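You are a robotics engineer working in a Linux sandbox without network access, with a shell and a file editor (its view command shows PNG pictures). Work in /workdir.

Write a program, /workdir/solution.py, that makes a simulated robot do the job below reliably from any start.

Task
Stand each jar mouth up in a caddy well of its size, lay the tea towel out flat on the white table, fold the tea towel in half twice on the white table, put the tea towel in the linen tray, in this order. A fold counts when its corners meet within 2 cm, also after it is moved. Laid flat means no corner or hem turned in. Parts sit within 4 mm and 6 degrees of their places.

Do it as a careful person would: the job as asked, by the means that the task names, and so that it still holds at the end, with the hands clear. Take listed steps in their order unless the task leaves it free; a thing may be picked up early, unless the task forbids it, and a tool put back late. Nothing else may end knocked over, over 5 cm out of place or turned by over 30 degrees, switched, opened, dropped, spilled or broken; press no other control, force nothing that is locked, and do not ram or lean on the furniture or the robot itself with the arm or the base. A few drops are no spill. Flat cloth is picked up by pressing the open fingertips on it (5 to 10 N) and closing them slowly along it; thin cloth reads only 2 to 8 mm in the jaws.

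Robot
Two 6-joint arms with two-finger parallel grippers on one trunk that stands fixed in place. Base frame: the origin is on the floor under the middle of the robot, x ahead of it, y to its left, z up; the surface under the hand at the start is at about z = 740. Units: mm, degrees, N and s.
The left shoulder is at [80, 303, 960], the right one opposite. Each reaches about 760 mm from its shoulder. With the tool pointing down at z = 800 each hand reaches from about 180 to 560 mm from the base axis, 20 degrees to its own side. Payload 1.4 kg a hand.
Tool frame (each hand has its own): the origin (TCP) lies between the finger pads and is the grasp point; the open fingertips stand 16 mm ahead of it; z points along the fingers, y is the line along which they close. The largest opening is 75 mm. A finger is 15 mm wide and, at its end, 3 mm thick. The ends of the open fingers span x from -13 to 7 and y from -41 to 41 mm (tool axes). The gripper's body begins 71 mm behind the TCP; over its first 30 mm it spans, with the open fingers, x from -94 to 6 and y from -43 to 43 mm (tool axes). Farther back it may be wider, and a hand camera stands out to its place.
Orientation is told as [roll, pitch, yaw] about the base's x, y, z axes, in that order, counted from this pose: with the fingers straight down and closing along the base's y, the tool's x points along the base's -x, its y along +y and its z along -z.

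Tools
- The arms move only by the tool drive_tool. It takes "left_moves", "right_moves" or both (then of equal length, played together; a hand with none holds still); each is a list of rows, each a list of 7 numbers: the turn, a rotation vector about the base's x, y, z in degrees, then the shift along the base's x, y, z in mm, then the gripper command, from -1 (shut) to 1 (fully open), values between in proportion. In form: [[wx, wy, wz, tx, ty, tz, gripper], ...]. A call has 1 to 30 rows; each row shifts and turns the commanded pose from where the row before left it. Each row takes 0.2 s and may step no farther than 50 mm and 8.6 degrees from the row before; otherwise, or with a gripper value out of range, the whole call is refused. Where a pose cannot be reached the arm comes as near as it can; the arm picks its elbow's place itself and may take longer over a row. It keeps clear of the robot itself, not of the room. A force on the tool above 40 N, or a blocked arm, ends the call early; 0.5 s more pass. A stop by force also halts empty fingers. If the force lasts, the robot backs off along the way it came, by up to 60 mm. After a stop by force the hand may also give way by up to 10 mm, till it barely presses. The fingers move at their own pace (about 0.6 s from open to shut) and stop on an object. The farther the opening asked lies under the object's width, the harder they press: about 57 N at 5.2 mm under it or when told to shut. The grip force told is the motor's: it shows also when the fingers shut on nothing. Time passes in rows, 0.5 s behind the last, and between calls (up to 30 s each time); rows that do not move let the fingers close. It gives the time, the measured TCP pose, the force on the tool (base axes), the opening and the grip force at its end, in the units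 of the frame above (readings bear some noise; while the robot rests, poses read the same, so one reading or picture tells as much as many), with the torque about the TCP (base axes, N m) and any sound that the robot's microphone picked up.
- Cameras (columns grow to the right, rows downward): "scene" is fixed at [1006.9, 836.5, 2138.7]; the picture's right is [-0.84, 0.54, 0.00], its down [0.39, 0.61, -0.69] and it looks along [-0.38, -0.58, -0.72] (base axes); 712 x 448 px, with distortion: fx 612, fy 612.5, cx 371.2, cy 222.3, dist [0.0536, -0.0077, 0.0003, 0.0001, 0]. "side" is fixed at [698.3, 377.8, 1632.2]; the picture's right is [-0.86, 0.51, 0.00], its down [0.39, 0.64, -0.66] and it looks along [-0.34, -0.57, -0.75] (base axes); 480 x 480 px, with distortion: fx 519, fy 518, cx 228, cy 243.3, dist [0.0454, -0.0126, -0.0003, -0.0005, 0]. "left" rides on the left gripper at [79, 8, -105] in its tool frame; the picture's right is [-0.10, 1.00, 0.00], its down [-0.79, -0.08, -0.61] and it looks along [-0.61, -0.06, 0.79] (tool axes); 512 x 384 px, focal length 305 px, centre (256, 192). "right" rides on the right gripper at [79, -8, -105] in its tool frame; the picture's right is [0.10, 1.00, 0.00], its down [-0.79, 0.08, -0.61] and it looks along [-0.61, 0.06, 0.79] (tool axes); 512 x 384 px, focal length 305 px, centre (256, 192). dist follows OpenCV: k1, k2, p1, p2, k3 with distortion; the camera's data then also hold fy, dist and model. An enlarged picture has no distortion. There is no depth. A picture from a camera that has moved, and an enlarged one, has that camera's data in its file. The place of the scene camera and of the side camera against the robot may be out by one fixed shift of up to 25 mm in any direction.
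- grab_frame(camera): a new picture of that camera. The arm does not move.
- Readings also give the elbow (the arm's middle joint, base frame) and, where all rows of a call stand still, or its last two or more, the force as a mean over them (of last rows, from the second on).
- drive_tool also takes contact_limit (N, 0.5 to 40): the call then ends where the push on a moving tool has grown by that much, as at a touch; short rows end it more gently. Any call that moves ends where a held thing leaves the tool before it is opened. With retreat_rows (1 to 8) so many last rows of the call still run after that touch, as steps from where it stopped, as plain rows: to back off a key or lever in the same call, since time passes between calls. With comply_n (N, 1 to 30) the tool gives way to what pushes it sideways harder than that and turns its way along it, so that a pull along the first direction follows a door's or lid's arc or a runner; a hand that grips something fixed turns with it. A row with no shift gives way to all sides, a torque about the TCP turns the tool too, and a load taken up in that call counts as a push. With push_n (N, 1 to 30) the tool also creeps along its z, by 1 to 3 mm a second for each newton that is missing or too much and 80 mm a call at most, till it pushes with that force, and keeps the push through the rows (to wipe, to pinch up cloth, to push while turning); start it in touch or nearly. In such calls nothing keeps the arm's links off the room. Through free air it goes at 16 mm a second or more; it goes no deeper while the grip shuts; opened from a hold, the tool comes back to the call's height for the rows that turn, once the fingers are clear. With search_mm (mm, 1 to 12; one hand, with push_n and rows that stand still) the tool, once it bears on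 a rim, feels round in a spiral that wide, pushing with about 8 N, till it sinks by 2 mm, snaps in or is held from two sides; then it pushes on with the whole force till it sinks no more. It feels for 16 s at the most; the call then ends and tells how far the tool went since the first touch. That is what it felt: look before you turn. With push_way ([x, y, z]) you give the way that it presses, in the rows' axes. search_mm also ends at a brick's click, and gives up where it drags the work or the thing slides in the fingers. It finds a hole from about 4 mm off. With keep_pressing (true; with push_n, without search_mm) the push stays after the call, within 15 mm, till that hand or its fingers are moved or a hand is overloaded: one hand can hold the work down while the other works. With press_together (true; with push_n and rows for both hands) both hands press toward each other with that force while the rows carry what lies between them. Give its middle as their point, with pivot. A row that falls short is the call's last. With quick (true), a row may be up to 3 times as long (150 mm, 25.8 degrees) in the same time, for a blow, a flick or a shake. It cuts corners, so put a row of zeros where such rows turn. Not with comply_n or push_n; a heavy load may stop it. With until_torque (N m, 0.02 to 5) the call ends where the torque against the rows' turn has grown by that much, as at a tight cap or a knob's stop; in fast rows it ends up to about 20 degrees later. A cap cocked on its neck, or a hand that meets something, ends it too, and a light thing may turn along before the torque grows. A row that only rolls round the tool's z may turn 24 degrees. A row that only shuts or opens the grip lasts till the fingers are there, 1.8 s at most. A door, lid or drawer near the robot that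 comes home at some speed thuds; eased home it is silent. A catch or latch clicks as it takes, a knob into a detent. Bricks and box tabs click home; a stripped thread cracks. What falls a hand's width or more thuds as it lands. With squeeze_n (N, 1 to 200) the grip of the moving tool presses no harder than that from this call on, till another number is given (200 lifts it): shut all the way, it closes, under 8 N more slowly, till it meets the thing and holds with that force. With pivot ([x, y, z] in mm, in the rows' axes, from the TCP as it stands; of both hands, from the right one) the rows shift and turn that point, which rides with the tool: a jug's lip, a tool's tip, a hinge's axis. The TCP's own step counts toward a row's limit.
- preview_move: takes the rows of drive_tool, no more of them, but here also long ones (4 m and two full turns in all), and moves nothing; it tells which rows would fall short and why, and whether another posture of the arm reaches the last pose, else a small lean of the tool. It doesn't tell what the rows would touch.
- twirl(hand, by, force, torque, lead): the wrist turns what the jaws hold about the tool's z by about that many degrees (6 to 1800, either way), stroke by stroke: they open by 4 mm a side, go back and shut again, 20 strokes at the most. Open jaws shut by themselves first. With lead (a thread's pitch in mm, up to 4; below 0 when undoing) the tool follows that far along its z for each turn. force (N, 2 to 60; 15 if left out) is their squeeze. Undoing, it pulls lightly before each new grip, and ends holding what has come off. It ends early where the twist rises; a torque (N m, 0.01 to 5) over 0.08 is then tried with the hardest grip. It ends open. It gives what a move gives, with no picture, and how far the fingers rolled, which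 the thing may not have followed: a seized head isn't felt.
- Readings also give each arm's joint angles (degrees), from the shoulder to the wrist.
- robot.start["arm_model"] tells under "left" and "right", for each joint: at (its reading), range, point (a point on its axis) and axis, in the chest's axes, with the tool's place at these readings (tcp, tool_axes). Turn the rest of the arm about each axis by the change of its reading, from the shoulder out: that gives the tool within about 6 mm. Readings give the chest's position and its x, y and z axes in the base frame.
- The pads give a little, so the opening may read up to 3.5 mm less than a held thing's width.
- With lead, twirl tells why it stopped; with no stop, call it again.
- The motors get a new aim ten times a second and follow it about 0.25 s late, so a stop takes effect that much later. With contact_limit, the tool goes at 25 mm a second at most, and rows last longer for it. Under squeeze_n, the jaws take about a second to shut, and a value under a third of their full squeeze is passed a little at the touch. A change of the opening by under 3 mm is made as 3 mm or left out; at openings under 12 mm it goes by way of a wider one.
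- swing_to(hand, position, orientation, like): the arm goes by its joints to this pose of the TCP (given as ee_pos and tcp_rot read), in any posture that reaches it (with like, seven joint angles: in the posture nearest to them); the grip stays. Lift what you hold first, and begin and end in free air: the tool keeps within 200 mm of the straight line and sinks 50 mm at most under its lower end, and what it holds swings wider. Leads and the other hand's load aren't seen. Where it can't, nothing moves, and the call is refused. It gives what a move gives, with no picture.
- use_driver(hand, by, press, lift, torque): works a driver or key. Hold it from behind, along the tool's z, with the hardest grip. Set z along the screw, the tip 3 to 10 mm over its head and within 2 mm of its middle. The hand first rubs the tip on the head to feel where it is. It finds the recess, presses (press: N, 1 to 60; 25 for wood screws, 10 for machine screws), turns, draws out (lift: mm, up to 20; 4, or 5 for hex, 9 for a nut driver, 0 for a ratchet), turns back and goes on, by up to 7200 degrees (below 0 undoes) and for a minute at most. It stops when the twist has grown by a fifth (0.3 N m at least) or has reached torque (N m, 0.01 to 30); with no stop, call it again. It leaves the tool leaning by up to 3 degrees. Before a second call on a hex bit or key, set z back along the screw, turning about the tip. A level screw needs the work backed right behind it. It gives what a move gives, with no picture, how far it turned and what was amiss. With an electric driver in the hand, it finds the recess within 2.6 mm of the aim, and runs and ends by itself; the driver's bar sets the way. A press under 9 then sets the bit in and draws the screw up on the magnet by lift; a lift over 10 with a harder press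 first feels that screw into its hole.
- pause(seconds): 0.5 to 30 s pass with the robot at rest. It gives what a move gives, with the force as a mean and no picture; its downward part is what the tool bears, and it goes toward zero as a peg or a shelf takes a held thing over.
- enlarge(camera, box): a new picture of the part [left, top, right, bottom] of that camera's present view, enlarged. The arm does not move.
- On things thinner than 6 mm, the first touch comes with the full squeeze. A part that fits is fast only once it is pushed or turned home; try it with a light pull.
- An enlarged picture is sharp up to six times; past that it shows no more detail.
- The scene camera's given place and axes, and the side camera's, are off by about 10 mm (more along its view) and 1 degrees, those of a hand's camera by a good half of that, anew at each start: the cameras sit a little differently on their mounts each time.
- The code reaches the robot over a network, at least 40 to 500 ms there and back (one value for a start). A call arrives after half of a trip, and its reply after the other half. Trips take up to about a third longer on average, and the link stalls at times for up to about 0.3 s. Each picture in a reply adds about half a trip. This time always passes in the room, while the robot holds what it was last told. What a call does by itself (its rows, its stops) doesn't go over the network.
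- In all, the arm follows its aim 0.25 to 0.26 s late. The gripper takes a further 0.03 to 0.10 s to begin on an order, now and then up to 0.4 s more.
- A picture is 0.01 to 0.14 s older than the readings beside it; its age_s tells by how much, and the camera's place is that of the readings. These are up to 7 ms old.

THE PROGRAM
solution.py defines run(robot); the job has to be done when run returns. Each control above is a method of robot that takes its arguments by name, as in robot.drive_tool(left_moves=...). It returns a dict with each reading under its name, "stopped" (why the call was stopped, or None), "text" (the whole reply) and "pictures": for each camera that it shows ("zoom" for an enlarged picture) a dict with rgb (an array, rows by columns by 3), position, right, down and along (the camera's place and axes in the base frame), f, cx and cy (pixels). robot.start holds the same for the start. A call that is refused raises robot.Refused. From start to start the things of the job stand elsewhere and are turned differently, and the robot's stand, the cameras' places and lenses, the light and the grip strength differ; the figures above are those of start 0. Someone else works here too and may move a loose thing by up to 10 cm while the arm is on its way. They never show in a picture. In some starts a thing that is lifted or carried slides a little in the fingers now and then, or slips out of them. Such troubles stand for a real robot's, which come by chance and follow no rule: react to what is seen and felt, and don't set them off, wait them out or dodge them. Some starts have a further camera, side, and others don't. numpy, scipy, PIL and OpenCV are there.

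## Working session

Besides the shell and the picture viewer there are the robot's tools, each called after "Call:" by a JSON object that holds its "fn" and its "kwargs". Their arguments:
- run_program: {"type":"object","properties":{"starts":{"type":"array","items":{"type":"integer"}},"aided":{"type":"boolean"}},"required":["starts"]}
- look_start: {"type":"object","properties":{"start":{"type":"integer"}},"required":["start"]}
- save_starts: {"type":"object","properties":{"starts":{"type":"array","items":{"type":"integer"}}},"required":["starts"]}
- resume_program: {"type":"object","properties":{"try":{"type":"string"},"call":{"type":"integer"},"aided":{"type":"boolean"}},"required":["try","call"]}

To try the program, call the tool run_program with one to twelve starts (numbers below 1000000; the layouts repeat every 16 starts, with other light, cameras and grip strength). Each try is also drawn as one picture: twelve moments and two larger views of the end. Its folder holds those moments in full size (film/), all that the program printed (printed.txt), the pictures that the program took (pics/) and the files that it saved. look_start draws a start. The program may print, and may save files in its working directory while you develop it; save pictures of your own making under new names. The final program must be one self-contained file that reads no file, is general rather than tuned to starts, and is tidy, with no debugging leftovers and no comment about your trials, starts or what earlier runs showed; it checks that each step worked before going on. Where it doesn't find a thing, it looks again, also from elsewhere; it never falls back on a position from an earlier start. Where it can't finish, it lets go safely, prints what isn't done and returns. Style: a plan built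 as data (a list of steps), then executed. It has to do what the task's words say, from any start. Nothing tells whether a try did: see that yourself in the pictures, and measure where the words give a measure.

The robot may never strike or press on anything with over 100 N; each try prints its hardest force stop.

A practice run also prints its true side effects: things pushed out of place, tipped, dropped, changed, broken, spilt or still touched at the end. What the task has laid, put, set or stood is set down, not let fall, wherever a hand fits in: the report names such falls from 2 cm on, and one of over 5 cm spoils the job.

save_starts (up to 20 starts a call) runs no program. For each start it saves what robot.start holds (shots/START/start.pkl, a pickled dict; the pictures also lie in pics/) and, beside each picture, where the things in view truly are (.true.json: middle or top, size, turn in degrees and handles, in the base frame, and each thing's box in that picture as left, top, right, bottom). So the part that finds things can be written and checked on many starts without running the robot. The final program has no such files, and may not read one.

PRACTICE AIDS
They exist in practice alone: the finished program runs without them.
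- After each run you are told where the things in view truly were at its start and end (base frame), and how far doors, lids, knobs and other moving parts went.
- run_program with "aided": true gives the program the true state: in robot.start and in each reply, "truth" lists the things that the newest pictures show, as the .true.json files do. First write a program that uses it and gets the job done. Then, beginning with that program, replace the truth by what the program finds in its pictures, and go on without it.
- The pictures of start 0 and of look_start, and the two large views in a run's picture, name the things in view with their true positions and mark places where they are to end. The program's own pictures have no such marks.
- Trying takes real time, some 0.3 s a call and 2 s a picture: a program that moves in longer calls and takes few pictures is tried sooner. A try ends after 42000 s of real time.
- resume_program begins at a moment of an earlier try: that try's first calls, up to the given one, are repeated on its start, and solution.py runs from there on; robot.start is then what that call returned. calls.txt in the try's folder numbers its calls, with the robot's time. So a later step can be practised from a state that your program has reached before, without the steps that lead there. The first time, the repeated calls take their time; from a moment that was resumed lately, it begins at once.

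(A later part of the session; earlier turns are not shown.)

```bash
cd /workdir; cp dev/x_r.py /tmp/x_r_keep.py; sed -i "s/st.look(st.fixed\[0\])/pass/" dev/x_r.py; sed -i 's#t262.pk#t262.pk#' dev/x_r.py; python3 build.py x_r.py; timeout 300 python3 dev/fake.py 6 runs/094_start86/t262.pk; tail -30 /tmp/fake_start6/out.txt | cut -c1-200; cp /tmp/x_r_keep.py dev/x_r.py; python3 build.py x_r.py
```

```text
3580 lines
      start c0 out -22 in 142 z  1/25 (base moved   0   0) | c3 out -68 in -183 z  1/40 (base moved   0   0)
      pinch c0 out -22 in 142 z  1/25 (base moved   0   0) | c3 out -68 in -183 z  1/40 (base moved   0   0) [('r', 3.2, 0)]
      top   c0 out -22 in 142 z  1/25 (base moved   0   0) | c3 out -68 in -183 z  1/40 (base moved   0   0) [('r', 3.2, 0)]
      down  c0 out -22 in 142 z  1/25 (base moved   0   0) | c3 out -68 in -183 z  1/40 (base moved   0   0) [('r', 3.2, 0)]
      free  c0 out -22 in 142 z  1/25 (base moved   0   0) | c3 out -68 in -183 z  1/40 (base moved   0   0) [('r', 44.0, 0)]
[101 407s r1 c2] TUG [0] A lift 80 d [[-22.0, 0.0]] Tug TUG_A c1.2 gap999 turn0 r [482 -20]>[504 -14]
      start c0 out -22 in 142 z  1/25 (base moved   0   0) | c3 out -68 in -183 z  1/40 (base moved   0   0)
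      pinch c0 out -22 in 142 z  1/25 (base moved   0   0) | c3 out -68 in -183 z  1/40 (base moved   0   0) [('r', 3.2, 0)]
      top   c0 out -22 in 142 z  1/25 (base moved   0   0) | c3 out -68 in -183 z  1/40 (base moved   0   0) [('r', 3.2, 0)]
      down  c0 out -22 in 142 z  1/25 (base moved   0   0) | c3 out -68 in -183 z  1/40 (base moved   0   0) [('r', 3.2, 0)]
      free  c0 out -22 in 142 z  1/25 (base moved   0   0) | c3 out -68 in -183 z  1/40 (base moved   0   0) [('r', 44.0, 0)]
[150 609s r2 c2] TUG [3] B lift 25 d [[-0.0, 0.0]] Tug TUG_B c1.7 gap999 turn0 l [535  58]>[535  58]
      start c0 out -22 in 142 z  1/25 (base moved   0   0) | c3 out -68 in -183 z  1/40 (base moved   0   0)
      pinch c0 out -22 in 142 z  1/25 (base moved   0   0) | c3 out -68 in -183 z  1/40 (base moved   0   0) [('l', 3.2, 0)]
      top   c0 out -22 in 142 z  1/25 (base moved   0   0) | c3 out -68 in -183 z  1/40 (base moved   0   0) [('l', 3.2, 0)]
      down  c0 out -22 in 142 z  1/25 (base moved   0   0) | c3 out -68 in -183 z  1/40 (base moved   0   0) [('l', 3.2, 0)]
      free  c0 out -22 in 142 z  1/25 (base moved   0   0) | c3 out -68 in -183 z  1/40 (base moved   0   0) [('l', 55.0, 0)]
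[190 743s r2 c3] TUG [3] B lift 80 d [[69.0, 183.0]] Tug TUG_B c4.6 gap999 turn0 l [535  58]>[ 516 -136]
      start c0 out -22 in 142 z  1/25 (base moved   0   0) | c3 out -68 in -183 z  1/40 (base moved   0   0)
      pinch c0 out -22 in 142 z  1/25 (base moved   0   0) | c3 out -68 in -183 z  1/40 (base moved   0   0) [('l', 3.2, 0)]
      top   c0 out -22 in 142 z  1/25 (base moved   0   0) | c3 out -68 in -183 z  1/40 (base moved   0   0) [('l', 3.2, 0)]
      down  c0 out -22 in 142 z  1/25 (base moved   0   0) | c3 out -68 in -183 z  1/40 (base moved   0   0) [('l', 3.2, 0)]
      free  c0 out -22 in 142 z  1/25 (base moved   0   0) | c3 out -68 in -183 z  1/40 (base moved   0   0) [('l', 55.0, 0)]
[229 864s r4 c5] TUG [0, 3] A lift 100 d [[22.0, -143.0], [69.0, 183.0]] None
      start c0 out -22 in 142 z  1/25 (base moved   0   0) | c3 out -68 in -183 z  1/40 (base moved   0   0)
[229 864s r6 c6] TUG [0, 3] A lift 100 d [[-25.0, 0.0], [-25.0, -0.0]] None
      start c0 out -22 in 142 z  1/25 (base moved   0   0) | c3 out -68 in -183 z  1/40 (base moved   0   0)
[229 864s r7 c8] TUG [0, 3] A lift 30 d [[22.0, -143.0], [69.0, 183.0]] None
      start c0 out -22 in 142 z  1/25 (base moved   0   0) | c3 out -68 in -183 z  1/40 (base moved   0   0)
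[229 864s r7 c8] END maxrss 153
3580 lines
```

```bash
cd /workdir; cat >> dev/x_r.py <<'E'
    T([0,3],TUG_B,[None,None],60)
E
python3 build.py x_r.py
```

```text
3581 lines
```

Call:
{"fn": "resume_program", "kwargs": {"try": "094_start86", "call": 262, "aided": true}}

```text
start 86: the program ran to its end; ended at 1052 s after 196 calls; force stops 0; side effects: none; picture: runs/095_start86/film.png
truly, at the start (base frame, mm): jar caddy middle [455.0, 346.0, 757.0], turned 117.0 degrees; small washed jar middle [626.0, 186.0, 773.0], turned -54.0 degrees; small washed jar middle [253.0, 321.0, 773.0], turned -150.0 degrees; large washed jar middle [604.0, 61.0, 787.0], turned -59.0 degrees; large washed jar middle [440.0, 172.0, 787.0], turned -38.0 degrees; tea towel middle [485.0, -101.0, 760.0], its own corners [[476.0, -88.0, 741.0], [487.0, -232.0, 765.0], [465.0, -139.0, 780.0], [490.0, 55.0, 741.0]], 24% lying open; white table top [492.0, -85.0, 740.0], turned 90.0 degrees; tray top [392.0, -405.0, 744.0], turned -90.0 degrees; linen tray middle [392.0, -405.0, 752.0], turned -90.0 degrees
truly, at the end (base frame, mm): jar caddy middle [452.0, 342.0, 757.0], turned 116.0 degrees; small washed jar middle [550.0, 391.0, 783.0], turned -15.0 degrees; small washed jar middle [496.0, 363.0, 783.0], turned 93.0 degrees; large washed jar middle [430.0, 332.0, 797.0], turned -38.0 degrees; large washed jar middle [361.0, 299.0, 797.0], turned -3.0 degrees; tea towel middle [432.0, -4.0, 752.0], its own corners [[314.0, -65.0, 741.0], [404.0, -141.0, 741.0], [399.0, 87.0, 744.0], [411.0, 90.0, 743.0]], 37% lying open; white table top [492.0, -85.0, 740.0], turned 90.0 degrees; tray top [392.0, -405.0, 744.0], turned -90.0 degrees; linen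 tray middle [392.0, -405.0, 752.0], turned -90.0 degrees; pipe lamp leaflet middle [487.0, -300.0, 543.0], turned -90.0 degrees
```

```bash
cd /workdir; d=$(ls -d runs/095*); echo $d; cut -c1-200 $d/out.txt
```

```text
runs/095_start86
[3 618s r3 c1] TUG [0] A lift 25 d [[-0.0, 0.0]] Tug TUG_A c0.2 gap999 turn0 r [ 405 -107]>[ 405 -107]
      start c0 out  -8 in -10 z  7/ 1 (base moved   0   0) | c3 out   8 in  11 z  2/ 2 (base moved   0   0)
      pinch c0 out   2 in  22 z  2/ 1 (base moved   0  -3) | c3 out  13 in  23 z  1/ 2 (base moved   3   7) [('r', 2.6, 14)]
      top   c0 out   1 in  45 z  7/ 1 (base moved  -1  -5) | c3 out  13 in  23 z  1/ 2 (base moved   3   7) [('r', 2.6, 14)]
      down  c0 out   3 in  43 z  3/ 1 (base moved   0  -6) | c3 out  13 in  23 z  1/ 2 (base moved   3   7) [('r', 2.6, 14)]
      free  c0 out   0 in  25 z  3/ 1 (base moved   0  -6) | c3 out  13 in  23 z  1/ 2 (base moved   3   7) [('r', 44.2, 0)]
[32 680s r210 c2] TUG [0] A lift 25 d [[22.0, -0.0]] Tug TUG_A c0.2 gap999 turn0 r [397 -78]>[375 -78]
      start c0 out   0 in  25 z  3/ 1 (base moved   0   0) | c3 out  13 in  23 z  1/ 2 (base moved   0   0)
      pinch c0 out -41 in  35 z  2/ 1 (base moved   4   7) | c3 out  19 in  34 z  1/ 3 (base moved   0   0) [('r', 2.4, 60)]
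      top   c0 out -32 in  57 z 10/ 1 (base moved   4   6) | c3 out  19 in  34 z  1/ 3 (base moved   0   0) [('r', 2.4, 59)]
      down  c0 out -24 in  56 z  4/ 1 (base moved   6   5) | c3 out  19 in  34 z  1/ 3 (base moved   0  -1) [('r', 2.4, 60)]
      free  c0 out -11 in  45 z  3/ 1 (base moved   7   4) | c3 out  19 in  34 z  1/ 3 (base moved   0  -1) [('r', 43.8, 0)]
[49 708s r314 c3] TUG [0] A lift 80 d [[-22.0, 0.0]] Tug TUG_A c0.2 gap999 turn0 r [401 -53]>[423 -53]
      start c0 out -10 in  45 z  3/ 1 (base moved   0   0) | c3 out  18 in  34 z  1/ 3 (base moved   0   0)
      pinch c0 out   1 in  70 z  7/ 1 (base moved   0   0) | c3 out  19 in  35 z  1/ 3 (base moved   0   0) [('r', 3.2, 11)]
      top   c0 out -36 in  70 z 85/ 1 (base moved   0   0) | c3 out  18 in  47 z  1/ 3 (base moved   0   0) [('r', 3.2, 12)]
      down  c0 out -18 in  77 z  6/ 1 (base moved   0   0) | c3 out  18 in  47 z  1/ 3 (base moved   0   0) [('r', 3.2, 12)]
      free  c0 out -13 in  77 z  2/ 1 (base moved   0   0) | c3 out  18 in  47 z  1/ 3 (base moved   0   0) [('r', 44.0, 0)]
[66 744s r468 c3] TUG [3] B lift 25 d [[-0.0, 0.0]] Tug TUG_B c0.2 gap999 turn0 l [398  89]>[398  89]
      start c0 out -13 in  77 z  2/ 1 (base moved   0   0) | c3 out  18 in  47 z  1/ 3 (base moved   0   0)
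      pinch c0 out -13 in  77 z  2/ 1 (base moved   0   0) | c3 out   1 in  50 z  1/ 1 (base moved   2   3) [('l', 2.4, 18)]
      top   c0 out -13 in  77 z  2/ 1 (base moved   0   0) | c3 out -12 in  55 z  3/ 1 (base moved   2   2) [('l', 2.4, 18)]
      down  c0 out -13 in  77 z  2/ 1 (base moved   0   0) | c3 out  -5 in  54 z  3/ 1 (base moved   3   2) [('l', 2.4, 18)]
      free  c0 out -13 in  77 z  2/ 1 (base moved   0   0) | c3 out  -2 in  54 z  3/ 1 (base moved   3   2) [('l', 41.6, 0)]
[83 784s r584 c4] TUG [3] B lift 80 d [[2.0, -55.0]] Tug TUG_B c0.2 gap999 turn0 l [416  80]>[413 135]
      start c0 out -14 in  77 z  2/ 1 (base moved   0   0) | c3 out  -2 in  54 z  3/ 1 (base moved   0   0)
      pinch c0 out -20 in  76 z  2/ 1 (base moved   5   5) | c3 out   0 in  74 z 14/ 3 (base moved  -6  -3) [('l', 2.4, 26)]
      top   c0 out  -9 in  68 z  3/ 1 (base moved   4   5) | c3 out -17 in  53 z 69/ 4 (base moved  -6  -5) [('l', 2.4, 26)]
      down  c0 out   2 in  68 z  3/ 1 (base moved  -4   9) | c3 out -17 in  32 z 12/ 4 (base moved  11 -10) [('l', 2.4, 26)]
      free  c0 out   2 in  68 z  3/ 1 (base moved  -4   9) | c3 out  -9 in  30 z  4/ 2 (base moved  12 -10) [('l', 41.6, 0)]
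[105 829s r729 c6] TUG [0, 3] A lift 100 d [[1.0, -69.0], [8.0, -31.0]] Tug TUG_A c4.7 gap35 turn4 r [389 -20]>[392 -89] l [389  82]>[379 112]
      start c0 out  -1 in  68 z  3/ 1 (base moved   0   0) | c3 out  -7 in  31 z  4/ 2 (base moved   0   0)
[156 942s r1151 c6] TROUBLE the fingers do not catch the towel
[160 951s r1177 c9] TUG [0, 3] A lift 100 d [[-25.0, 0.0], [-25.0, -0.0]] Tug TUG_A c21.3 gap11 turn0 r [374  -6]>[399  -7] l [399  64]>[424  63]
      start c0 out  14 in  69 z  1/ 1 (base moved   0   0) | c3 out  -7 in   1 z  5/ 2 (base moved   0   0)
      pinch c0 out   4 in  79 z 18/ 1 (base moved  15   9) | c3 out  -9 in   2 z  8/ 3 (base moved  -2  37) [('r', 3.2, 25), ('l', 4.0, 60)]
      top   c0 out -48 in  50 z 101/ 1 (base moved  24  40) | c3 out  -7 in   0 z 83/77 (base moved -44  50) [('r', 3.2, 25), ('l', 4.0, 60)]
      down  c0 out -35 in  58 z 17/ 1 (base moved  25  35) | c3 out -13 in   0 z  9/ 6 (base moved -19  51) [('r', 3.2, 24), ('l', 4.0, 60)]
      free  c0 out -35 in  53 z  4/ 1 (base moved  25  35) | c3 out -12 in  -3 z  4/ 3 (base moved -15  41) [('r', 43.6, 0), ('l', 44.0, 0)]
[176 993s r1365 c12] TUG [0, 3] A lift 30 d [[23.0, -60.0], [12.0, 6.0]] None
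      start c0 out -22 in  59 z  4/ 1 (base moved   0   0) | c3 out -11 in  -5 z  4/ 3 (base moved   0   0)
[176 993s r1367 c14] TUG [0, 3] B lift 60 d [[23.0, -60.0], [12.0, 6.0]] Tug TUG_B c27.7 gap32 turn-7 r [426 -34]>[387 -85] l [439  50]>[426  47]
      start c0 out -22 in  59 z  4/ 1 (base moved   0   0) | c3 out -11 in  -5 z  4/ 3 (base moved   0   0)
      pinch c0 out -21 in  59 z  2/ 1 (base moved -25   1) | c3 out  -9 in   3 z 13/16 (base moved -26 -24) [('r', 2.0, 25), ('l', 5.6, 47)]
      top   c0 out  -8 in  34 z  1/ 1 (base moved -30   3) | c3 out  -4 in   1 z 34/33 (base moved -37 -20) [('r', 2.0, 25), ('l', 5.6, 45)]
      down  c0 out  62 in  36 z  1/ 1 (base moved -52 -23) | c3 out  -6 in   0 z 13/16 (base moved -16 -12) [('r', 2.0, 25), ('l', 5.6, 45)]
      free  c0 out 109 in  44 z  1/ 1 (base moved -76 -18) | c3 out -10 in  -6 z  3/ 4 (base moved  -1 -18) [('r', 42.0, 0), ('l', 42.4, 0)]
[196 1051s r1654 c14] END maxrss 151
```

View /workdir/runs/095_start86/film1.png

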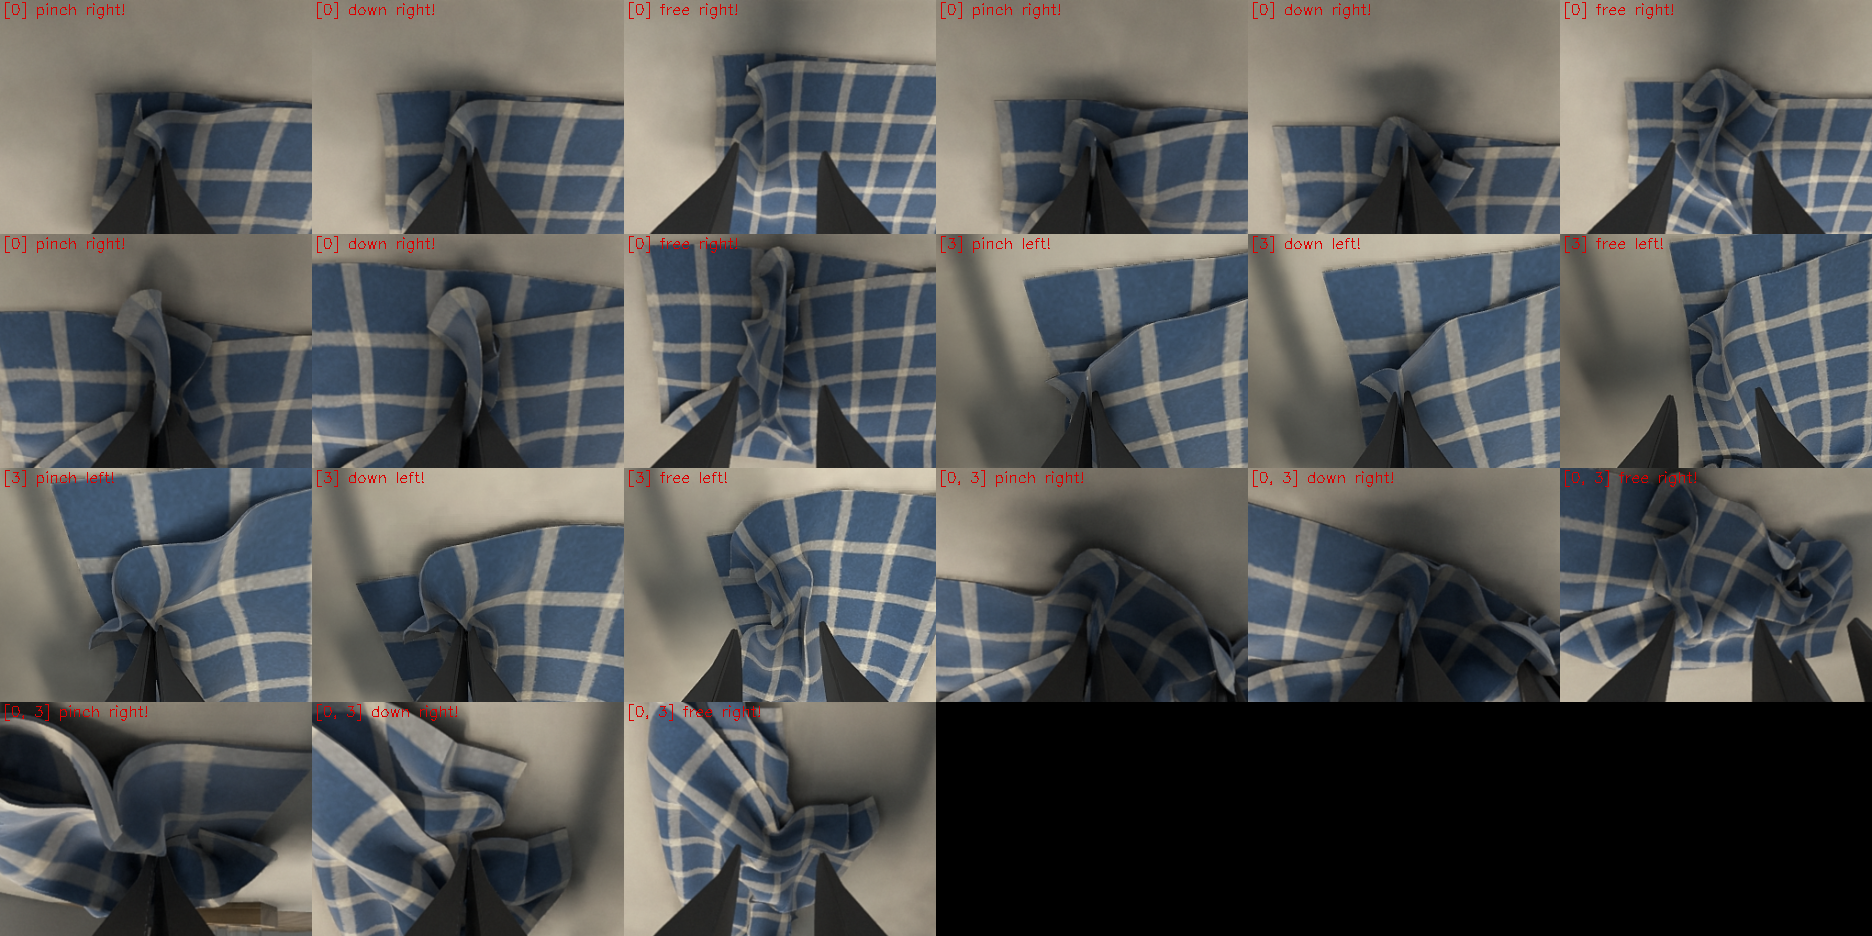

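```bash
cd /workdir; python3 dev/t96.py 092 2>&1 | grep -A2 "^start" | grep -v "^--" | cut -c1-150;  python3 dev/t96.py 076 2>&1 | grep -A2 "^start" | grep -v "^--" | cut -c1-150
```

```text
start69 489 sides [380, 311, 387, 304] diag 495 488 z [6, 1, 1, 1] top [1, 2] grip off [3, -4] c2.6 gap22 turn1 r [ 4
      pinch moved [[20, -1], [-14, 3], [21, -3], [-15, -6]] -2, 0, 8], [-2, 2, 7 ['2.4', '2.7']
       out  -1 in   1 z  3/ 1 | out   6 in  -2 z 12/10  sides [189, 317, 192, 309]  L 4@12 1@12 at c3/2 L 1@16 -0@12 at c0/1
start69 820 sides [379, 297, 385, 299] diag 494 475 z [1, 21, 1, 14] top [1, 2] grip off [6, 1] c1.5 gap49 turn-3 r [ 
      pinch moved [[13, 0], [-39, -14], [19, 4], [-20, -11]] -2, -4, 10], [-3, 1, 4 ['2.6', '2.6']
       out  17 in  22 z 19/ 1 | out  20 in -21 z  1/ 1  sides [198, 320, 188, 301]  L 3@28 12@28 at c0/1 L -0@12 -0@12 at c2/3
start70 319 sides [393, 312, 391, 305] diag 496 501 z [8, 1, 8, 4] top [1, 2] grip off [0, 3] c1.0 gap59 turn2 r [ 4
      pinch moved [[27, -3], [-15, -5], [20, -2], [-18, 1]] -1, 0, 7], [-3, 0, 7 ['2.7', '2.7']
       out   0 in  -6 z  3/ 1 | out  34 in -18 z 23/ 1  sides [189, 306, 197, 311]  L -0@12 -0@12 at c0/1 L -0@12 2@12 at c3/2
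start75 365 sides [392, 303, 383, 312] diag 510 479 z [3, 6, 5, 1] top [1, 2] grip off [5, -3] c3.0 gap88 turn3 r [47
      pinch moved [[20, 6], [-19, 2], [23, -1], [-7, 1]] 6, 2, 7], [0, 0, 5 ['2.1', '2.8']
       out   5 in   8 z  4/ 1 | out  20 in  -4 z  4/ 5  sides [204, 317, 193, 314]  L -0@12 1@12 at c2/3 L -0@12 -0@12 at c0/1
start33 237 sides [386, 312, 383, 308] diag 491 496 z [-2, 1, 1, 8] top [0, 3] grip off [-3, 6] c1.2 gap62 turn-1 r [ 
      pinch moved [[46, -23], [-17, 7], [22, -21], [-27, 10]] -2, 1, 5], [-2, -1, 7 ['2.1', '2.1']
       out   2 in -23 z  2/ 1 | out  -5 in  14 z 11/ 1  sides [195, 313, 186, 317] 
start34 233 sides [390, 313, 388, 312] diag 501 497 z [5, 1, 1, 2] top [0, 3] grip off [-1, 7] c1.0 gap52 turn-3 r [ 
      pinch moved [[15, -1], [-19, 1], [14, 2], [-17, 2]] 1, 0, 9], [4, 2, 11 ['2.8', '2.4']
       out   9 in  -2 z  5/ 1 | out   7 in   2 z  5/ 1  sides [198, 314, 201, 313] 
start36 278 sides [383, 304, 388, 314] diag 489 500 z [5, 4, 1, 1] top [0, 3] grip off [2, 7] c1.5 gap51 turn3 r [ 5
      pinch moved [[18, -3], [-16, 2], [27, 0], [-9, 3]] 1, -1, 7], [2, 1, 7 ['2.4', '2.1']
       out   8 in   9 z 16/ 6 | out -20 in -11 z  1/ 1  sides [310, 194, 312, 187] 
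start36 850 sides [392, 302, 345, 286] diag 500 440 z [10, 5, 1, 1] top [1, 2] grip off [6, -14] c1.4 gap49 turn2 r [ 4
      pinch moved [[19, 4], [-19, 2], [16, -1], [-6, -5]] 0, -4, 6], [-1, 2, 6 ['2.8', '2.4']
       out   3 in   5 z 13/ 7 | out  31 in -15 z  1/ 3  sides [304, 195, 321, 190] 
start37 456 sides [368, 306, 354, 298] diag 492 449 z [16, 9, 2, 1] top [1, 2] grip off [8, -3] c1.6 gap52 turn-3 r [ 
      pinch moved [[16, -8], [-7, 0], [53, -11], [-18, -2]] -3, -1, 7], [2, 3, 8 ['2.5', '2.3']
       out   8 in  20 z  8/ 1 | out  10 in -27 z  3/ 8  sides [311, 191, 313, 194] 
start38 379 sides [380, 312, 381, 304] diag 496 483 z [1, 1, 1, 1] top [1, 2] grip off [13, 3] c1.0 gap60 turn1 r [ 5
      pinch moved [[13, 13], [-15, -2], [46, 13], [-25, 5]] -1, 1, 6], [-3, -1, 3 ['1.9', '2.6']
       out  -2 in   8 z  5/ 4 | out -12 in  -6 z 16/10  sides [186, 315, 188, 307] 
start39 553 sides [388, 311, 382, 308] diag 501 487 z [1, 1, 9, 1] top [1, 2] grip off [9, 3] c1.0 gap54 turn3 r [ 4
      pinch moved [[33, 5], [-21, 7], [19, 4], [-15, 1]] 3, 3, 9], [-3, 3, 7 ['2.5', '2.5']
       out -23 in  -9 z  1/ 3 | out  22 in   2 z 11/ 8  sides [198, 296, 182, 321]  FAILED
start40 739 sides [386, 308, 369, 301] diag 491 479 z [10, 12, 2, 13] top [0, 3] grip off [0, 4] c1.1 gap99 turn0 r [ 4
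      pinch moved [[35, -12], [-23, -3], [15, -8], [-18, -1]] -2, 1, 7], [0, -2, 10 ['2.3', '2.3']
       out  66 in -59 z  7/ 1 | out -10 in  12 z 14/ 1  sides [321, 179, 312, 190] 
start47 336 sides [380, 308, 384, 304] diag 499 480 z [4, 1, 1, 6] top [1, 2] grip off [11, 5] c1.3 gap54 turn-1 r [ 
      pinch moved [[26, 4], [-7, 2], [20, 4], [-17, -6]] -3, 0, 6], [0, 2, 5 ['2.9', '2.6']
       out -37 in   7 z  4/ 1 | out -30 in   0 z 10/ 1  sides [213, 319, 208, 312] 
start47 801 sides [385, 304, 350, 311] diag 490 467 z [1, 12, 10, 1] top [1, 2] grip off [9, -4] c1.6 gap44 turn0 r [ 3
      pinch moved [[21, -3], [-17, -4], [12, 3], [-17, -3]] -5, -2, 6], [-5, 3, 10 ['2.6', '2.6']
       out   1 in   4 z 19/10 | out  -9 in  -5 z 12/27  sides [192, 316, 190, 302] 
```

```bash
cd /workdir; cat > /tmp/e.py <<'E'
import sys; sys.path.insert(0,'/workdir/dev'); from ed import *
sub('/workdir/dev/kit6.py',("""        self.release(self.arms); self.report('free')
""","""        aims={arm:arm.shift_tip(arm.joints,(TABLE_Z-3-arm.tip[2])*UP) for arm in self.arms}
        with suppress(Slip): self.rig.follow({arm:[q] for arm,q in aims.items()},speed=.15,press=self.force,rest=2)
        kind=self.pulls[self.arms[0]].kind
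        with suppress(Slip): self.rig.send({arm:[arm.aim]*4 for arm in self.arms},np.linspace(15,kind.opening+4,4))
        self.report('open')
        self.rise(); self.report('free')
"""),("def tug_test(st,tops,ks,kind,ds,lift,last=[None]):","def tug_test(st,tops,ks,kind,ds,lift,force=5,last=[None]):"),
("h.report=report;","h.report=report; h.force=force;"),
("along=kind.lead>0","along=kind.depth>50"),("'A' if kind.lead else 'B'","'A' if kind.depth>50 else 'B'"),
("TUG_A=Pinch(opening=44,lead=22,strictness=6,within=2.5,drop=10,depth=54,force=4,firmness=5)","TUG_A=Pinch(opening=44,lead=0,strictness=6,within=2.5,drop=10,depth=50.5,force=5,firmness=5)"),
("TUG_B=Pinch(opening=42,lead=0,strictness=6,within=2.5,drop=10,depth=42,force=4,firmness=5)","TUG_B=Pinch(opening=44,lead=0,strictness=6,within=2.5,drop=10,depth=46.5,force=5,firmness=5)"),
("('pinch','down','free')","('down','open','free')"))
E
python3 /tmp/e.py; cat > dev/x_r.py <<'E'
def experiment(robot):
    st=take_over(robot,'/workdir/runs/094_start86/t262.pk'); st.look(st.fixed[0])
    c=towel_truth(st,SPY); CREASE[0]=st.lite.middle-c.mean(0); tops=(0,3); T=partial(tug_test,st,tops)
    T([3],TUG_B,[(0,0)],20)
    T([3],TUG_B,[None],35)
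    T([0],TUG_A,[None],25)
    T([0],TUG_B,[(20,0)],35,8)
E
python3 build.py x_r.py
```

```text
3581 lines
```

Call:
{"fn": "resume_program", "kwargs": {"try": "094_start86", "call": 262, "aided": true}}

```text
start 86: the program ran to its end; ended at 788 s after 74 calls; force stops 0; side effects: none; picture: runs/096_start86/film.png
truly, at the start (base frame, mm): jar caddy middle [455.0, 346.0, 757.0], turned 117.0 degrees; small washed jar middle [626.0, 186.0, 773.0], turned -54.0 degrees; small washed jar middle [253.0, 321.0, 773.0], turned -150.0 degrees; large washed jar middle [604.0, 61.0, 787.0], turned -59.0 degrees; large washed jar middle [440.0, 172.0, 787.0], turned -38.0 degrees; tea towel middle [485.0, -101.0, 760.0], its own corners [[476.0, -88.0, 741.0], [487.0, -232.0, 765.0], [465.0, -139.0, 780.0], [490.0, 55.0, 741.0]], 24% lying open; white table top [492.0, -85.0, 740.0], turned 90.0 degrees; tray top [392.0, -405.0, 744.0], turned -90.0 degrees; linen tray middle [392.0, -405.0, 752.0], turned -90.0 degrees
truly, at the end (base frame, mm): jar caddy middle [452.0, 342.0, 757.0], turned 116.0 degrees; small washed jar middle [550.0, 391.0, 783.0], turned -15.0 degrees; small washed jar middle [496.0, 363.0, 783.0], turned 93.0 degrees; large washed jar middle [430.0, 332.0, 797.0], turned -38.0 degrees; large washed jar middle [361.0, 299.0, 797.0], turned -3.0 degrees; tea towel middle [443.0, -12.0, 744.0], its own corners [[340.0, -153.0, 753.0], [359.0, -165.0, 741.0], [350.0, 149.0, 741.0], [353.0, 97.0, 758.0]], 48% lying open; white table top [492.0, -85.0, 740.0], turned 90.0 degrees; tray top [392.0, -405.0, 744.0], turned -90.0 degrees; linen tray middle [392.0, -405.0, 752.0], turned -90.0 degrees; pipe lamp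 leaflet middle [487.0, -300.0, 543.0], turned -90.0 degrees
```

```bash
cd /workdir; d=$(ls -d runs/096*); echo $d; cut -c1-200 $d/out.txt
```

```text
runs/096_start86
[3 618s r3 c1] TUG [3] B lift 20 d [[-0.0, 0.0]] Tug TUG_A c0.2 gap999 turn0 l [416 132]>[416 132]
      start c0 out  -8 in -10 z  7/ 1 (base moved   0   0) | c3 out   8 in  11 z  2/ 2 (base moved   0   0)
      pinch c0 out  -6 in -10 z  6/ 1 (base moved   0   0) | c3 out  -6 in   7 z  3/ 1 (base moved   3   1) [('l', 2.6, 19)]
      top   c0 out  -6 in -10 z  6/ 1 (base moved   0   0) | c3 out -13 in  10 z  3/ 1 (base moved   4   0) [('l', 2.6, 19)]
      down  c0 out  -6 in -10 z  6/ 1 (base moved   0   0) | c3 out -12 in   9 z  3/ 2 (base moved   6   0) [('l', 2.6, 19)]
      open  c0 out  -7 in -11 z  7/ 1 (base moved   0   0) | c3 out   4 in  11 z  4/ 2 (base moved  13   0) [('l', 48.2, 0)]
      free  c0 out  -7 in -11 z  7/ 1 (base moved   0   0) | c3 out   5 in  11 z  2/ 1 (base moved  14   0) [('l', 48.2, 0)]
[22 664s r150 c2] TUG [3] B lift 35 d [[-6.0, -11.0]] Tug TUG_A c0.2 gap999 turn0 l [405 135]>[411 146]
      start c0 out  -6 in -12 z  7/ 1 (base moved   0   0) | c3 out   6 in  10 z  2/ 1 (base moved   0   0)
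      pinch c0 out  -6 in -12 z  6/ 1 (base moved   0   0) | c3 out -11 in  10 z  3/ 2 (base moved   3   1) [('l', 2.8, 11)]
      top   c0 out   1 in  -2 z  6/ 1 (base moved   0   0) | c3 out -40 in   5 z  3/ 1 (base moved   4   0) [('l', 2.8, 11)]
      down  c0 out   3 in   1 z  6/ 1 (base moved   0   0) | c3 out -27 in  16 z 21/ 1 (base moved   7   1) [('l', 2.8, 11)]
      open  c0 out   4 in   3 z  6/ 1 (base moved  -1   0) | c3 out -19 in  13 z 10/ 1 (base moved  19   1) [('l', 48.2, 0)]
      free  c0 out   4 in   3 z  6/ 1 (base moved  -1   0) | c3 out -20 in  16 z 18/ 1 (base moved  19   2) [('l', 48.4, 0)]
[39 700s r292 c2] TUG [0] A lift 25 d [[-5.0, -3.0]] Tug TUG_A c0.2 gap999 turn0 r [387 -93]>[392 -96]
      start c0 out   4 in   3 z  6/ 1 (base moved   0   0) | c3 out -19 in  17 z 18/ 1 (base moved   0   0)
      pinch c0 out  11 in  35 z  9/ 1 (base moved   4   4) | c3 out  -1 in  53 z 19/ 1 (base moved   0   3) [('r', 2.4, 25)]
      top   c0 out   7 in  34 z 20/ 1 (base moved   3   1) | c3 out  -1 in  52 z 18/ 1 (base moved   0   3) [('r', 2.4, 25)]
      down  c0 out   7 in  35 z 10/ 1 (base moved   3   1) | c3 out  -1 in  52 z 18/ 1 (base moved   0   3) [('r', 2.4, 25)]
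      open  c0 out   8 in  31 z 10/ 1 (base moved   2  -7) | c3 out   0 in  52 z 18/ 1 (base moved   0   3) [('r', 47.6, 0)]
      free  c0 out  10 in  21 z  6/ 1 (base moved   2  -7) | c3 out   0 in  52 z 18/ 1 (base moved   0   3) [('r', 48.0, 0)]
[57 741s r437 c3] TUG [0] B lift 35 d [[20.0, -0.0]] Tug TUG_A c0.2 gap999 turn0 r [ 411 -111]>[ 391 -113]
      start c0 out  10 in  21 z  6/ 1 (base moved   0   0) | c3 out   0 in  52 z 18/ 1 (base moved   0   0)
      pinch c0 out  -6 in  14 z 17/ 1 (base moved   3   1) | c3 out   0 in  52 z 18/ 1 (base moved   0   0) [('r', 2.4, 18)]
      top   c0 out   1 in  17 z 42/ 1 (base moved   3   1) | c3 out   0 in  52 z 18/ 1 (base moved   0   0) [('r', 2.4, 18)]
      down  c0 out  12 in  16 z 19/ 1 (base moved   5   0) | c3 out   0 in  53 z 18/ 1 (base moved   0   0) [('r', 2.4, 18)]
      open  c0 out  11 in  12 z 16/ 1 (base moved  13   1) | c3 out   1 in  52 z 18/ 1 (base moved  -1   0) [('r', 47.6, 0)]
      free  c0 out  17 in  13 z 13/ 1 (base moved  13   1) | c3 out   1 in  52 z 18/ 1 (base moved  -1   0) [('r', 47.8, 0)]
[74 787s r657 c3] END maxrss 120
```

View /workdir/runs/096_start86/film1.png

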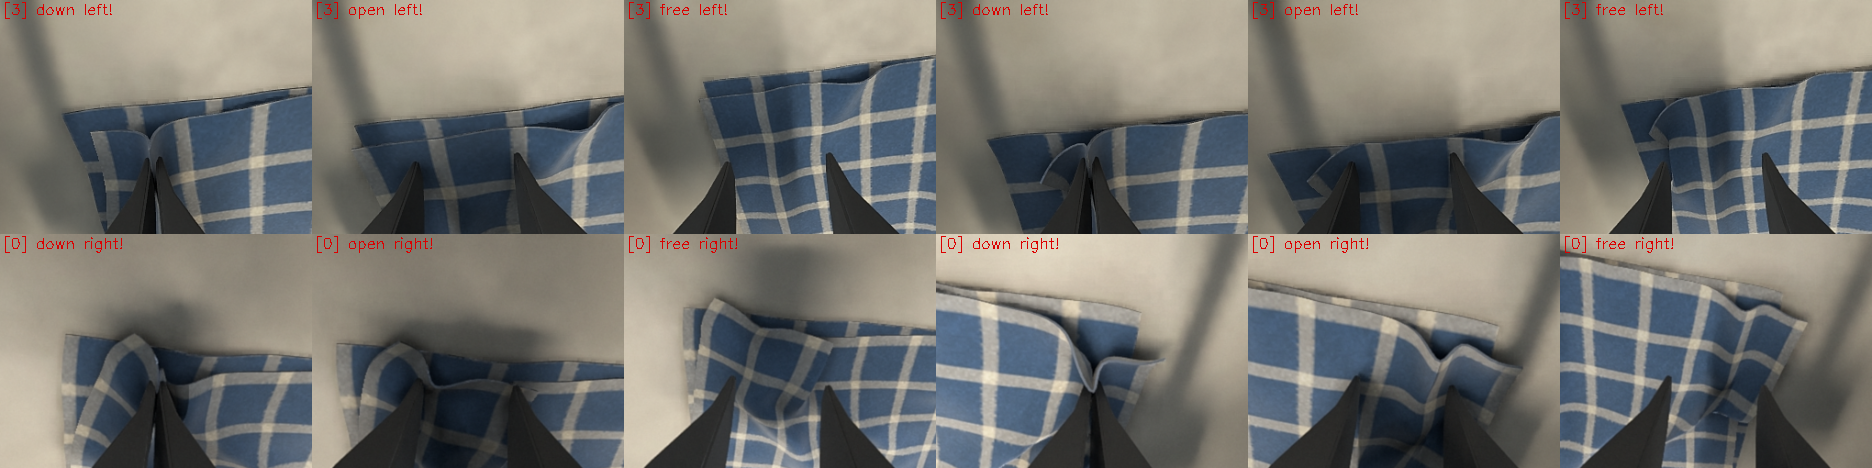

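```bash
cd /workdir; for s in 83 85 86 88; do grep -n "HAUL\|pinch\|clamp" runs/094_start$s/out.txt | grep -B1 -A5 "Doubling" | cut -c1-170; python3 -c "
import cv2;print(cv2.imread('runs/094_start$s/film1.png').shape)"; done; python3 - <<'E'
import cv2,numpy as np,re
out=[]
for s in (83,85,86,88):
    im=cv2.imread(f'/workdir/runs/094_start{s}/film1.png'); tiles=[im[r*234:(r+1)*234,c*312:(c+1)*312] for r in range(im.shape[0]//234) for c in range(5)]
    n=0; idx=None
    for l in open(f'/workdir/runs/094_start{s}/out.txt'):
        if 'HAUL Doubling' in l: idx=n; break
        if 'HAUL Haul MIDDLE' in l: n+=2
    row=(tiles[idx:idx+4]+[tiles[0]*0]*4)[:4]; out.append(np.hstack(row))
cv2.imwrite('/workdir/view/a.png',np.vstack(out))
E
```

```text
177:[587 1427s r2863 c185] HAUL Slide RESTING_TOUCH c4.4 gap23 turn-96 l [419  68]>[575  26] r [560 -77]>[ 400 -109]
181:[603 1479s r2967 c194] HAUL Doubling HOOK c18.8 gap53 turn-5 l [481  26]>[583  95] r [478 -97]>[565 -57]
183:[606 1496s r2978 c195] HAUL Hooking HOOK c8.5 gap15 turn-51 l [478 126]>[481  26] r [408  -3]>[404  11]
191:[626 1524s r3051 c195] pinch ([[-3, -16, 11]], [('l', 45.6, 0), ('r', 3.9, 55)], [[341, -19, 33], [339, 25, 13], [614, 82, 1], [622, 68, 11]], [48, 19, 295, 281, 292,
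192:[631 1540s r3150 c195] clamp ([('l', 0.0, 42), ('r', 3.9, 54)], [[341, -7, 27], [365, 54, 17], [551, 75, 1], [560, 64, 13]], [66, 19, 231, 188, 227, 196])
200:[647 1578s r3216 c204] HAUL Spreading CORNER c14.0 gap34 turn270 l [ 364 -108]>[289 191] r [ 584 -107]>[ 289 -156]
201:[657 1613s r3324 c205] pinch ([[15, -15, 10], [-15, 16, 3]], [('l', 3.1, 16), ('r', 2.0, 53)], [[338, -40, 6], [345, 31, 14], [571, 76, 1], [580, 64, 13]], [72, 19, 2
(234, 1560, 3)
258:[811 2021s r4189 c260] HAUL Slide RESTING_TOUCH c3.9 gap40 turn100 l [559  78]>[323  62] r [ 411 -152]>[592 -51]
262:[826 2065s r4282 c272] HAUL Doubling HOOK c19.2 gap39 turn-5 r [466 -53]>[573 -85] l [443  54]>[555  52]
264:[829 2086s r4296 c273] HAUL Hooking HOOK c8.0 gap27 turn51 r [ 481 -152]>[466 -53] l [389 -37]>[388 -53]
266:[843 2113s r4370 c273] pinch ([[1, 13, 11]], [('r', 45.6, 0), ('l', 3.3, 11)], [[321, -88, 10], [325, -73, 35], [615, -88, 7], [610, -96, 1]], [29, 11, 289, 291, 293,
267:[852 2132s r4513 c273] clamp ([('r', 0.0, 43), ('l', 3.3, 11)], [[327, -95, 31], [318, -73, 54], [593, -95, 10], [584, -103, 1]], [33, 15, 259, 280, 267, 273])
275:[867 2161s r4599 c284] HAUL Spreading TOP_LAYER c13.9 gap25 turn4 r [584 -63]>[ 653 -189] l [591  59]>[653 158]
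276:[879 2196s r4700 c285] pinch ([[3, 3, 8], [0, -11, 11]], [('r', 2.0, 56), ('l', 2.0, 56)], [[304, -96, 4], [334, -95, 12], [594, -71, 2], [601, -86, 1]], [31, 17, 297
(468, 1560, 3)
77:[293 696s r1206 c60] HAUL Slide RESTING_TOUCH c3.5 gap37 turn-97 l [389  83]>[603  16] r [533 -62]>[ 428 -121]
81:[307 742s r1307 c70] HAUL Doubling HOOK c19.4 gap46 turn2 l [520   4]>[572  77] r [ 501 -109]>[554 -63]
83:[310 765s r1322 c70] HAUL Hooking HOOK c8.3 gap29 turn-51 l [530 103]>[520   4] r [444 -16]>[442   0]
85:[322 791s r1411 c71] pinch ([[-1, -17, 7]], [('l', 46.2, 0), ('r', 3.6, 24)], [[396, 45, 19], [383, 36, 1], [673, 31, 1], [672, 40, 1]], [24, 9, 277, 290, 278, 289])
86:[329 811s r1508 c71] clamp ([('l', 1.4, 59), ('r', 3.6, 24)], [[403, 53, 63], [400, 54, 25], [637, 37, 1], [632, 44, 1]], [38, 9, 237, 238, 242, 233])
89:[364 876s r1810 c71] pinch ([[11, -1, 17]], [('l', 1.4, 60), ('r', 1.8, 60)], [[381, 71, 4], [369, 58, 1], [644, 22, 1], [642, 26, 2]], [18, 5, 265, 277, 267, 275])
97:[384 936s r1985 c77] HAUL Spreading CORNER c5.1 gap35 turn16 r [532 -61]>[ 669 -167] l [562  43]>[669 180]
(468, 1560, 3)
133:[473 1188s r2653 c141] HAUL Slide RESTING_TOUCH c3.6 gap38 turn-96 l [405  86]>[597  -9] r [541 -56]>[ 428 -142]
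137:[488 1233s r2766 c150] HAUL Doubling HOOK c19.9 gap44 turn-2 l [512 -16]>[568  69] r [ 500 -133]>[550 -62]
139:[491 1252s r2780 c151] HAUL Hooking HOOK c9.2 gap32 turn-51 l [517  83]>[512 -16] r [438 -41]>[434 -25]
141:[505 1276s r2848 c152] pinch ([[7, -16, 11]], [('l', 46.1, 0), ('r', 3.1, 52)], [[381, 8, 1], [405, 4, 19], [664, 21, 12], [662, 21, 5]], [30, 7, 282, 260, 284, 258])
142:[514 1297s r2964 c152] clamp ([('l', 2.2, 53), ('r', 3.1, 53)], [[374, 17, 43], [396, 6, 61], [633, 24, 9], [635, 25, 6]], [30, 4, 264, 244, 261, 246])
145:[541 1344s r3280 c152] pinch ([[11, 1, 17]], [('l', 1.9, 53), ('r', 1.9, 53)], [[356, 13, 3], [375, 17, 5], [638, 20, 8], [639, 20, 6]], [20, 2, 283, 262, 282, 263])
151:[558 1384s r3405 c154] HAUL Nudge NUDGE c0.3 gap999 turn0 l [428  93]>[428  93]
(468, 1560, 3)
```

View /workdir/view/a.png

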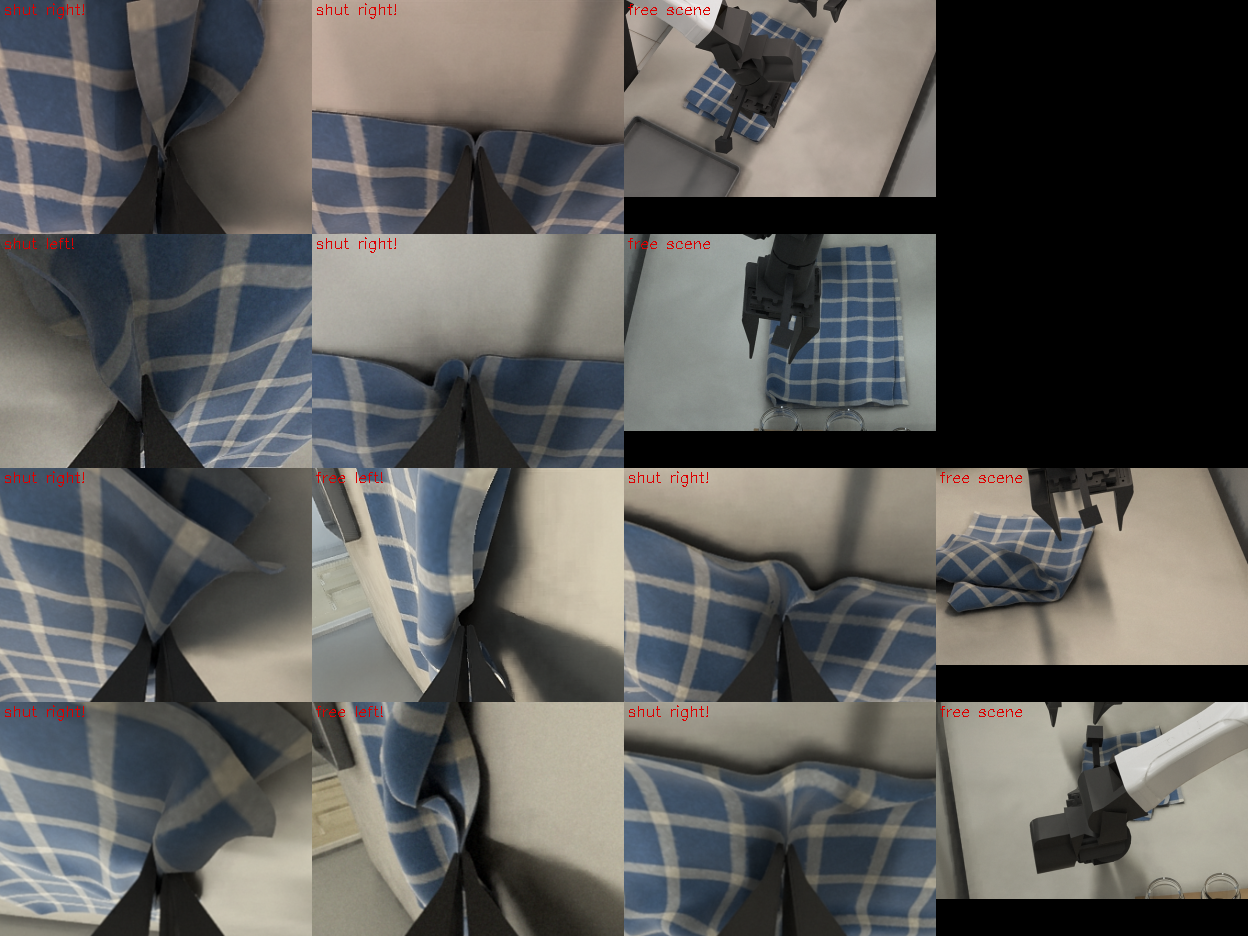

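```bash
cd /workdir; cp dev/kit6.py dev/old/kit6_tug.py; cat > dev/kit6.py <<'E'
class Ruck(Haul):
    def run(self,towel):
        force=self.pulls[self.arms[0]].kind.force
        self.hover(self.arms); self.press(self.arms,force); a=[arm.tip for arm in self.arms]
        self.rig.follow({arm:path[SUBSTEPS:-2*SUBSTEPS] for arm,path in self.paths.items()},speed=0.2,press=force,rest=2,sliding=True)
        b=[arm.tip for arm in self.arms]; say('tips',np.round(a).tolist(),np.round(b).tolist(),'span %.0f -> %.0f'%(norm(a[0]-a[1]),norm(b[0]-b[1])))
        self.report('held'); self.rise(); self.report('free')
def ruck_options(st,centre,along,spans,force=3):
    kind=replace(RESTING_TOUCH,opening=4,force=force,within=4,firmness=0.3)
    for arms in itertools.permutations(st.arms):
        pulls=[Pull(a,kind,at_height(centre+np.outer(s*np.linspace(*spans,4)/2,along),TABLE_Z+2),np.full(4,bearing(s*along)),10*UP) for a,s in zip(arms,(1,-1))]
        yield Option(10*(along[1]*arms[0].side<0),pulls,Ruck)
def low_view(st,point,way,label,low=12,high=38,arms=None):
    """camera sits on the side `way` of the point"""
    best=[]
    for arm in arms or st.arms:
        q=st.random.uniform(JOINT_LOW,JOINT_HIGH,(60000,6)); q[:,0]=bearing(point-arm.base)+st.random.uniform(-1,1,len(q)); q=q[arm.slack(q)>0]
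        eyes,axes=arm.camera(q); s=unit(eyes-point); el=np.arcsin(s[:,2])/DEG
        ok=(el>low)&(el<high)&(unit(at_height(s,0.))@way>0.75)&(norm(eyes-point)<520); q,eyes,axes,s,el=q[ok],eyes[ok],axes[ok],s[ok],el[ok]
        if not len(q): continue
        ok=st.cameras[arm.name].clear_of_fingers(surroundings(point,35),(eyes,axes),5).all(1); q,s,el=q[ok],s[ok],el[ok]
        if not len(q): continue
        ok=st.clearance(arm,q)>25
        best+=[(e-40*unit(at_height(x,0.))@way,k,arm,j) for k,(e,x,j) in enumerate(zip(el[ok],s[ok],q[ok]))]
    for c,k,arm,j in sorted(best,key=lambda t:t[:2])[:5]:
        try: st.travel(arm,j,rest=2)
        except Trouble: continue
        film(st,surroundings(point,75,40),[arm.name],label,cols=4); return
    say('no low view')
def pairs(st,axes,origin):
    c=(towel_truth(st,SPY)-origin)@axes.T; return ' | '.join('%4d %4d %2d'%tuple(p) for p in c.round())
E
cat > dev/x_r.py <<'E'
def experiment(robot):
    st=take_over(robot,'/workdir/runs/094_start86/t262.pk'); st.look(st.fixed[0])
    c=towel_truth(st,SPY); along=unit(at_height(c[2]+c[3]-c[0]-c[1],0.)); inward=left_of(along)*np.sign(left_of(along)@(st.lite.middle-c.mean(0)))
    edge=at_height(c.mean(0),TABLE_Z); axes=np.array([along,inward,UP]); say('start',pairs(st,axes,edge))
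    def ruck(depth,spans,look=True):
        h=best_haul(st,list(ruck_options(st,edge+depth*inward,along,spans))); say('RUCK',depth,spans,h and show_haul(h))
        if not h: return
        h.report=lambda l:say(l,pairs(st,axes,edge))
        st.park(h.arms[1]); h.run(None)
        if look:
            st.park(); film(st,surroundings(edge+95*inward,170),['scene'],'%d %s'%(depth,spans),cols=4); low_view(st,edge+15*UP,-inward,'mouth')
    ruck(85,(135,80)); ruck(85,(90,150),False)
    ruck(35,(135,80)); ruck(35,(90,150),False)
    ruck(70,(170,95))
E
python3 build.py x_r.py; sed -i "s/st.look(st.fixed\[0\])/st.look(st.fixed[0])/" dev/x_r.py; python3 - <<'E'
import sys,pickle,types,numpy as np
sys.path.insert(0,'/workdir/dev'); import sol
from sol import *
st,known=pickle.load(open('/workdir/runs/094_start86/t262.pk','rb'))
edge=np.array([379,0,740.]); along=np.array([0,1.,0]); inward=np.array([1.,0,0])
for d,sp in ((85,(135,80)),(85,(90,150)),(35,(135,80)),(70,(170,95))):
    h=best_haul(st,list(ruck_options(st,edge+d*inward,along,sp))); print(d,sp,h and show_haul(h))
for x in (420,460,500):
  for y in (-60,0,60):
    h=best_haul(st,list(ruck_options(st,np.array([x,y,740.]),np.array([1.,0,0]),(135,80)))); print(x,y,h and show_haul(h))
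E
```

```text
3575 linesTraceback (most recent call last):
  File "<stdin>", line 7, in <module>
NameError: name 'ruck_options' is not defined
```

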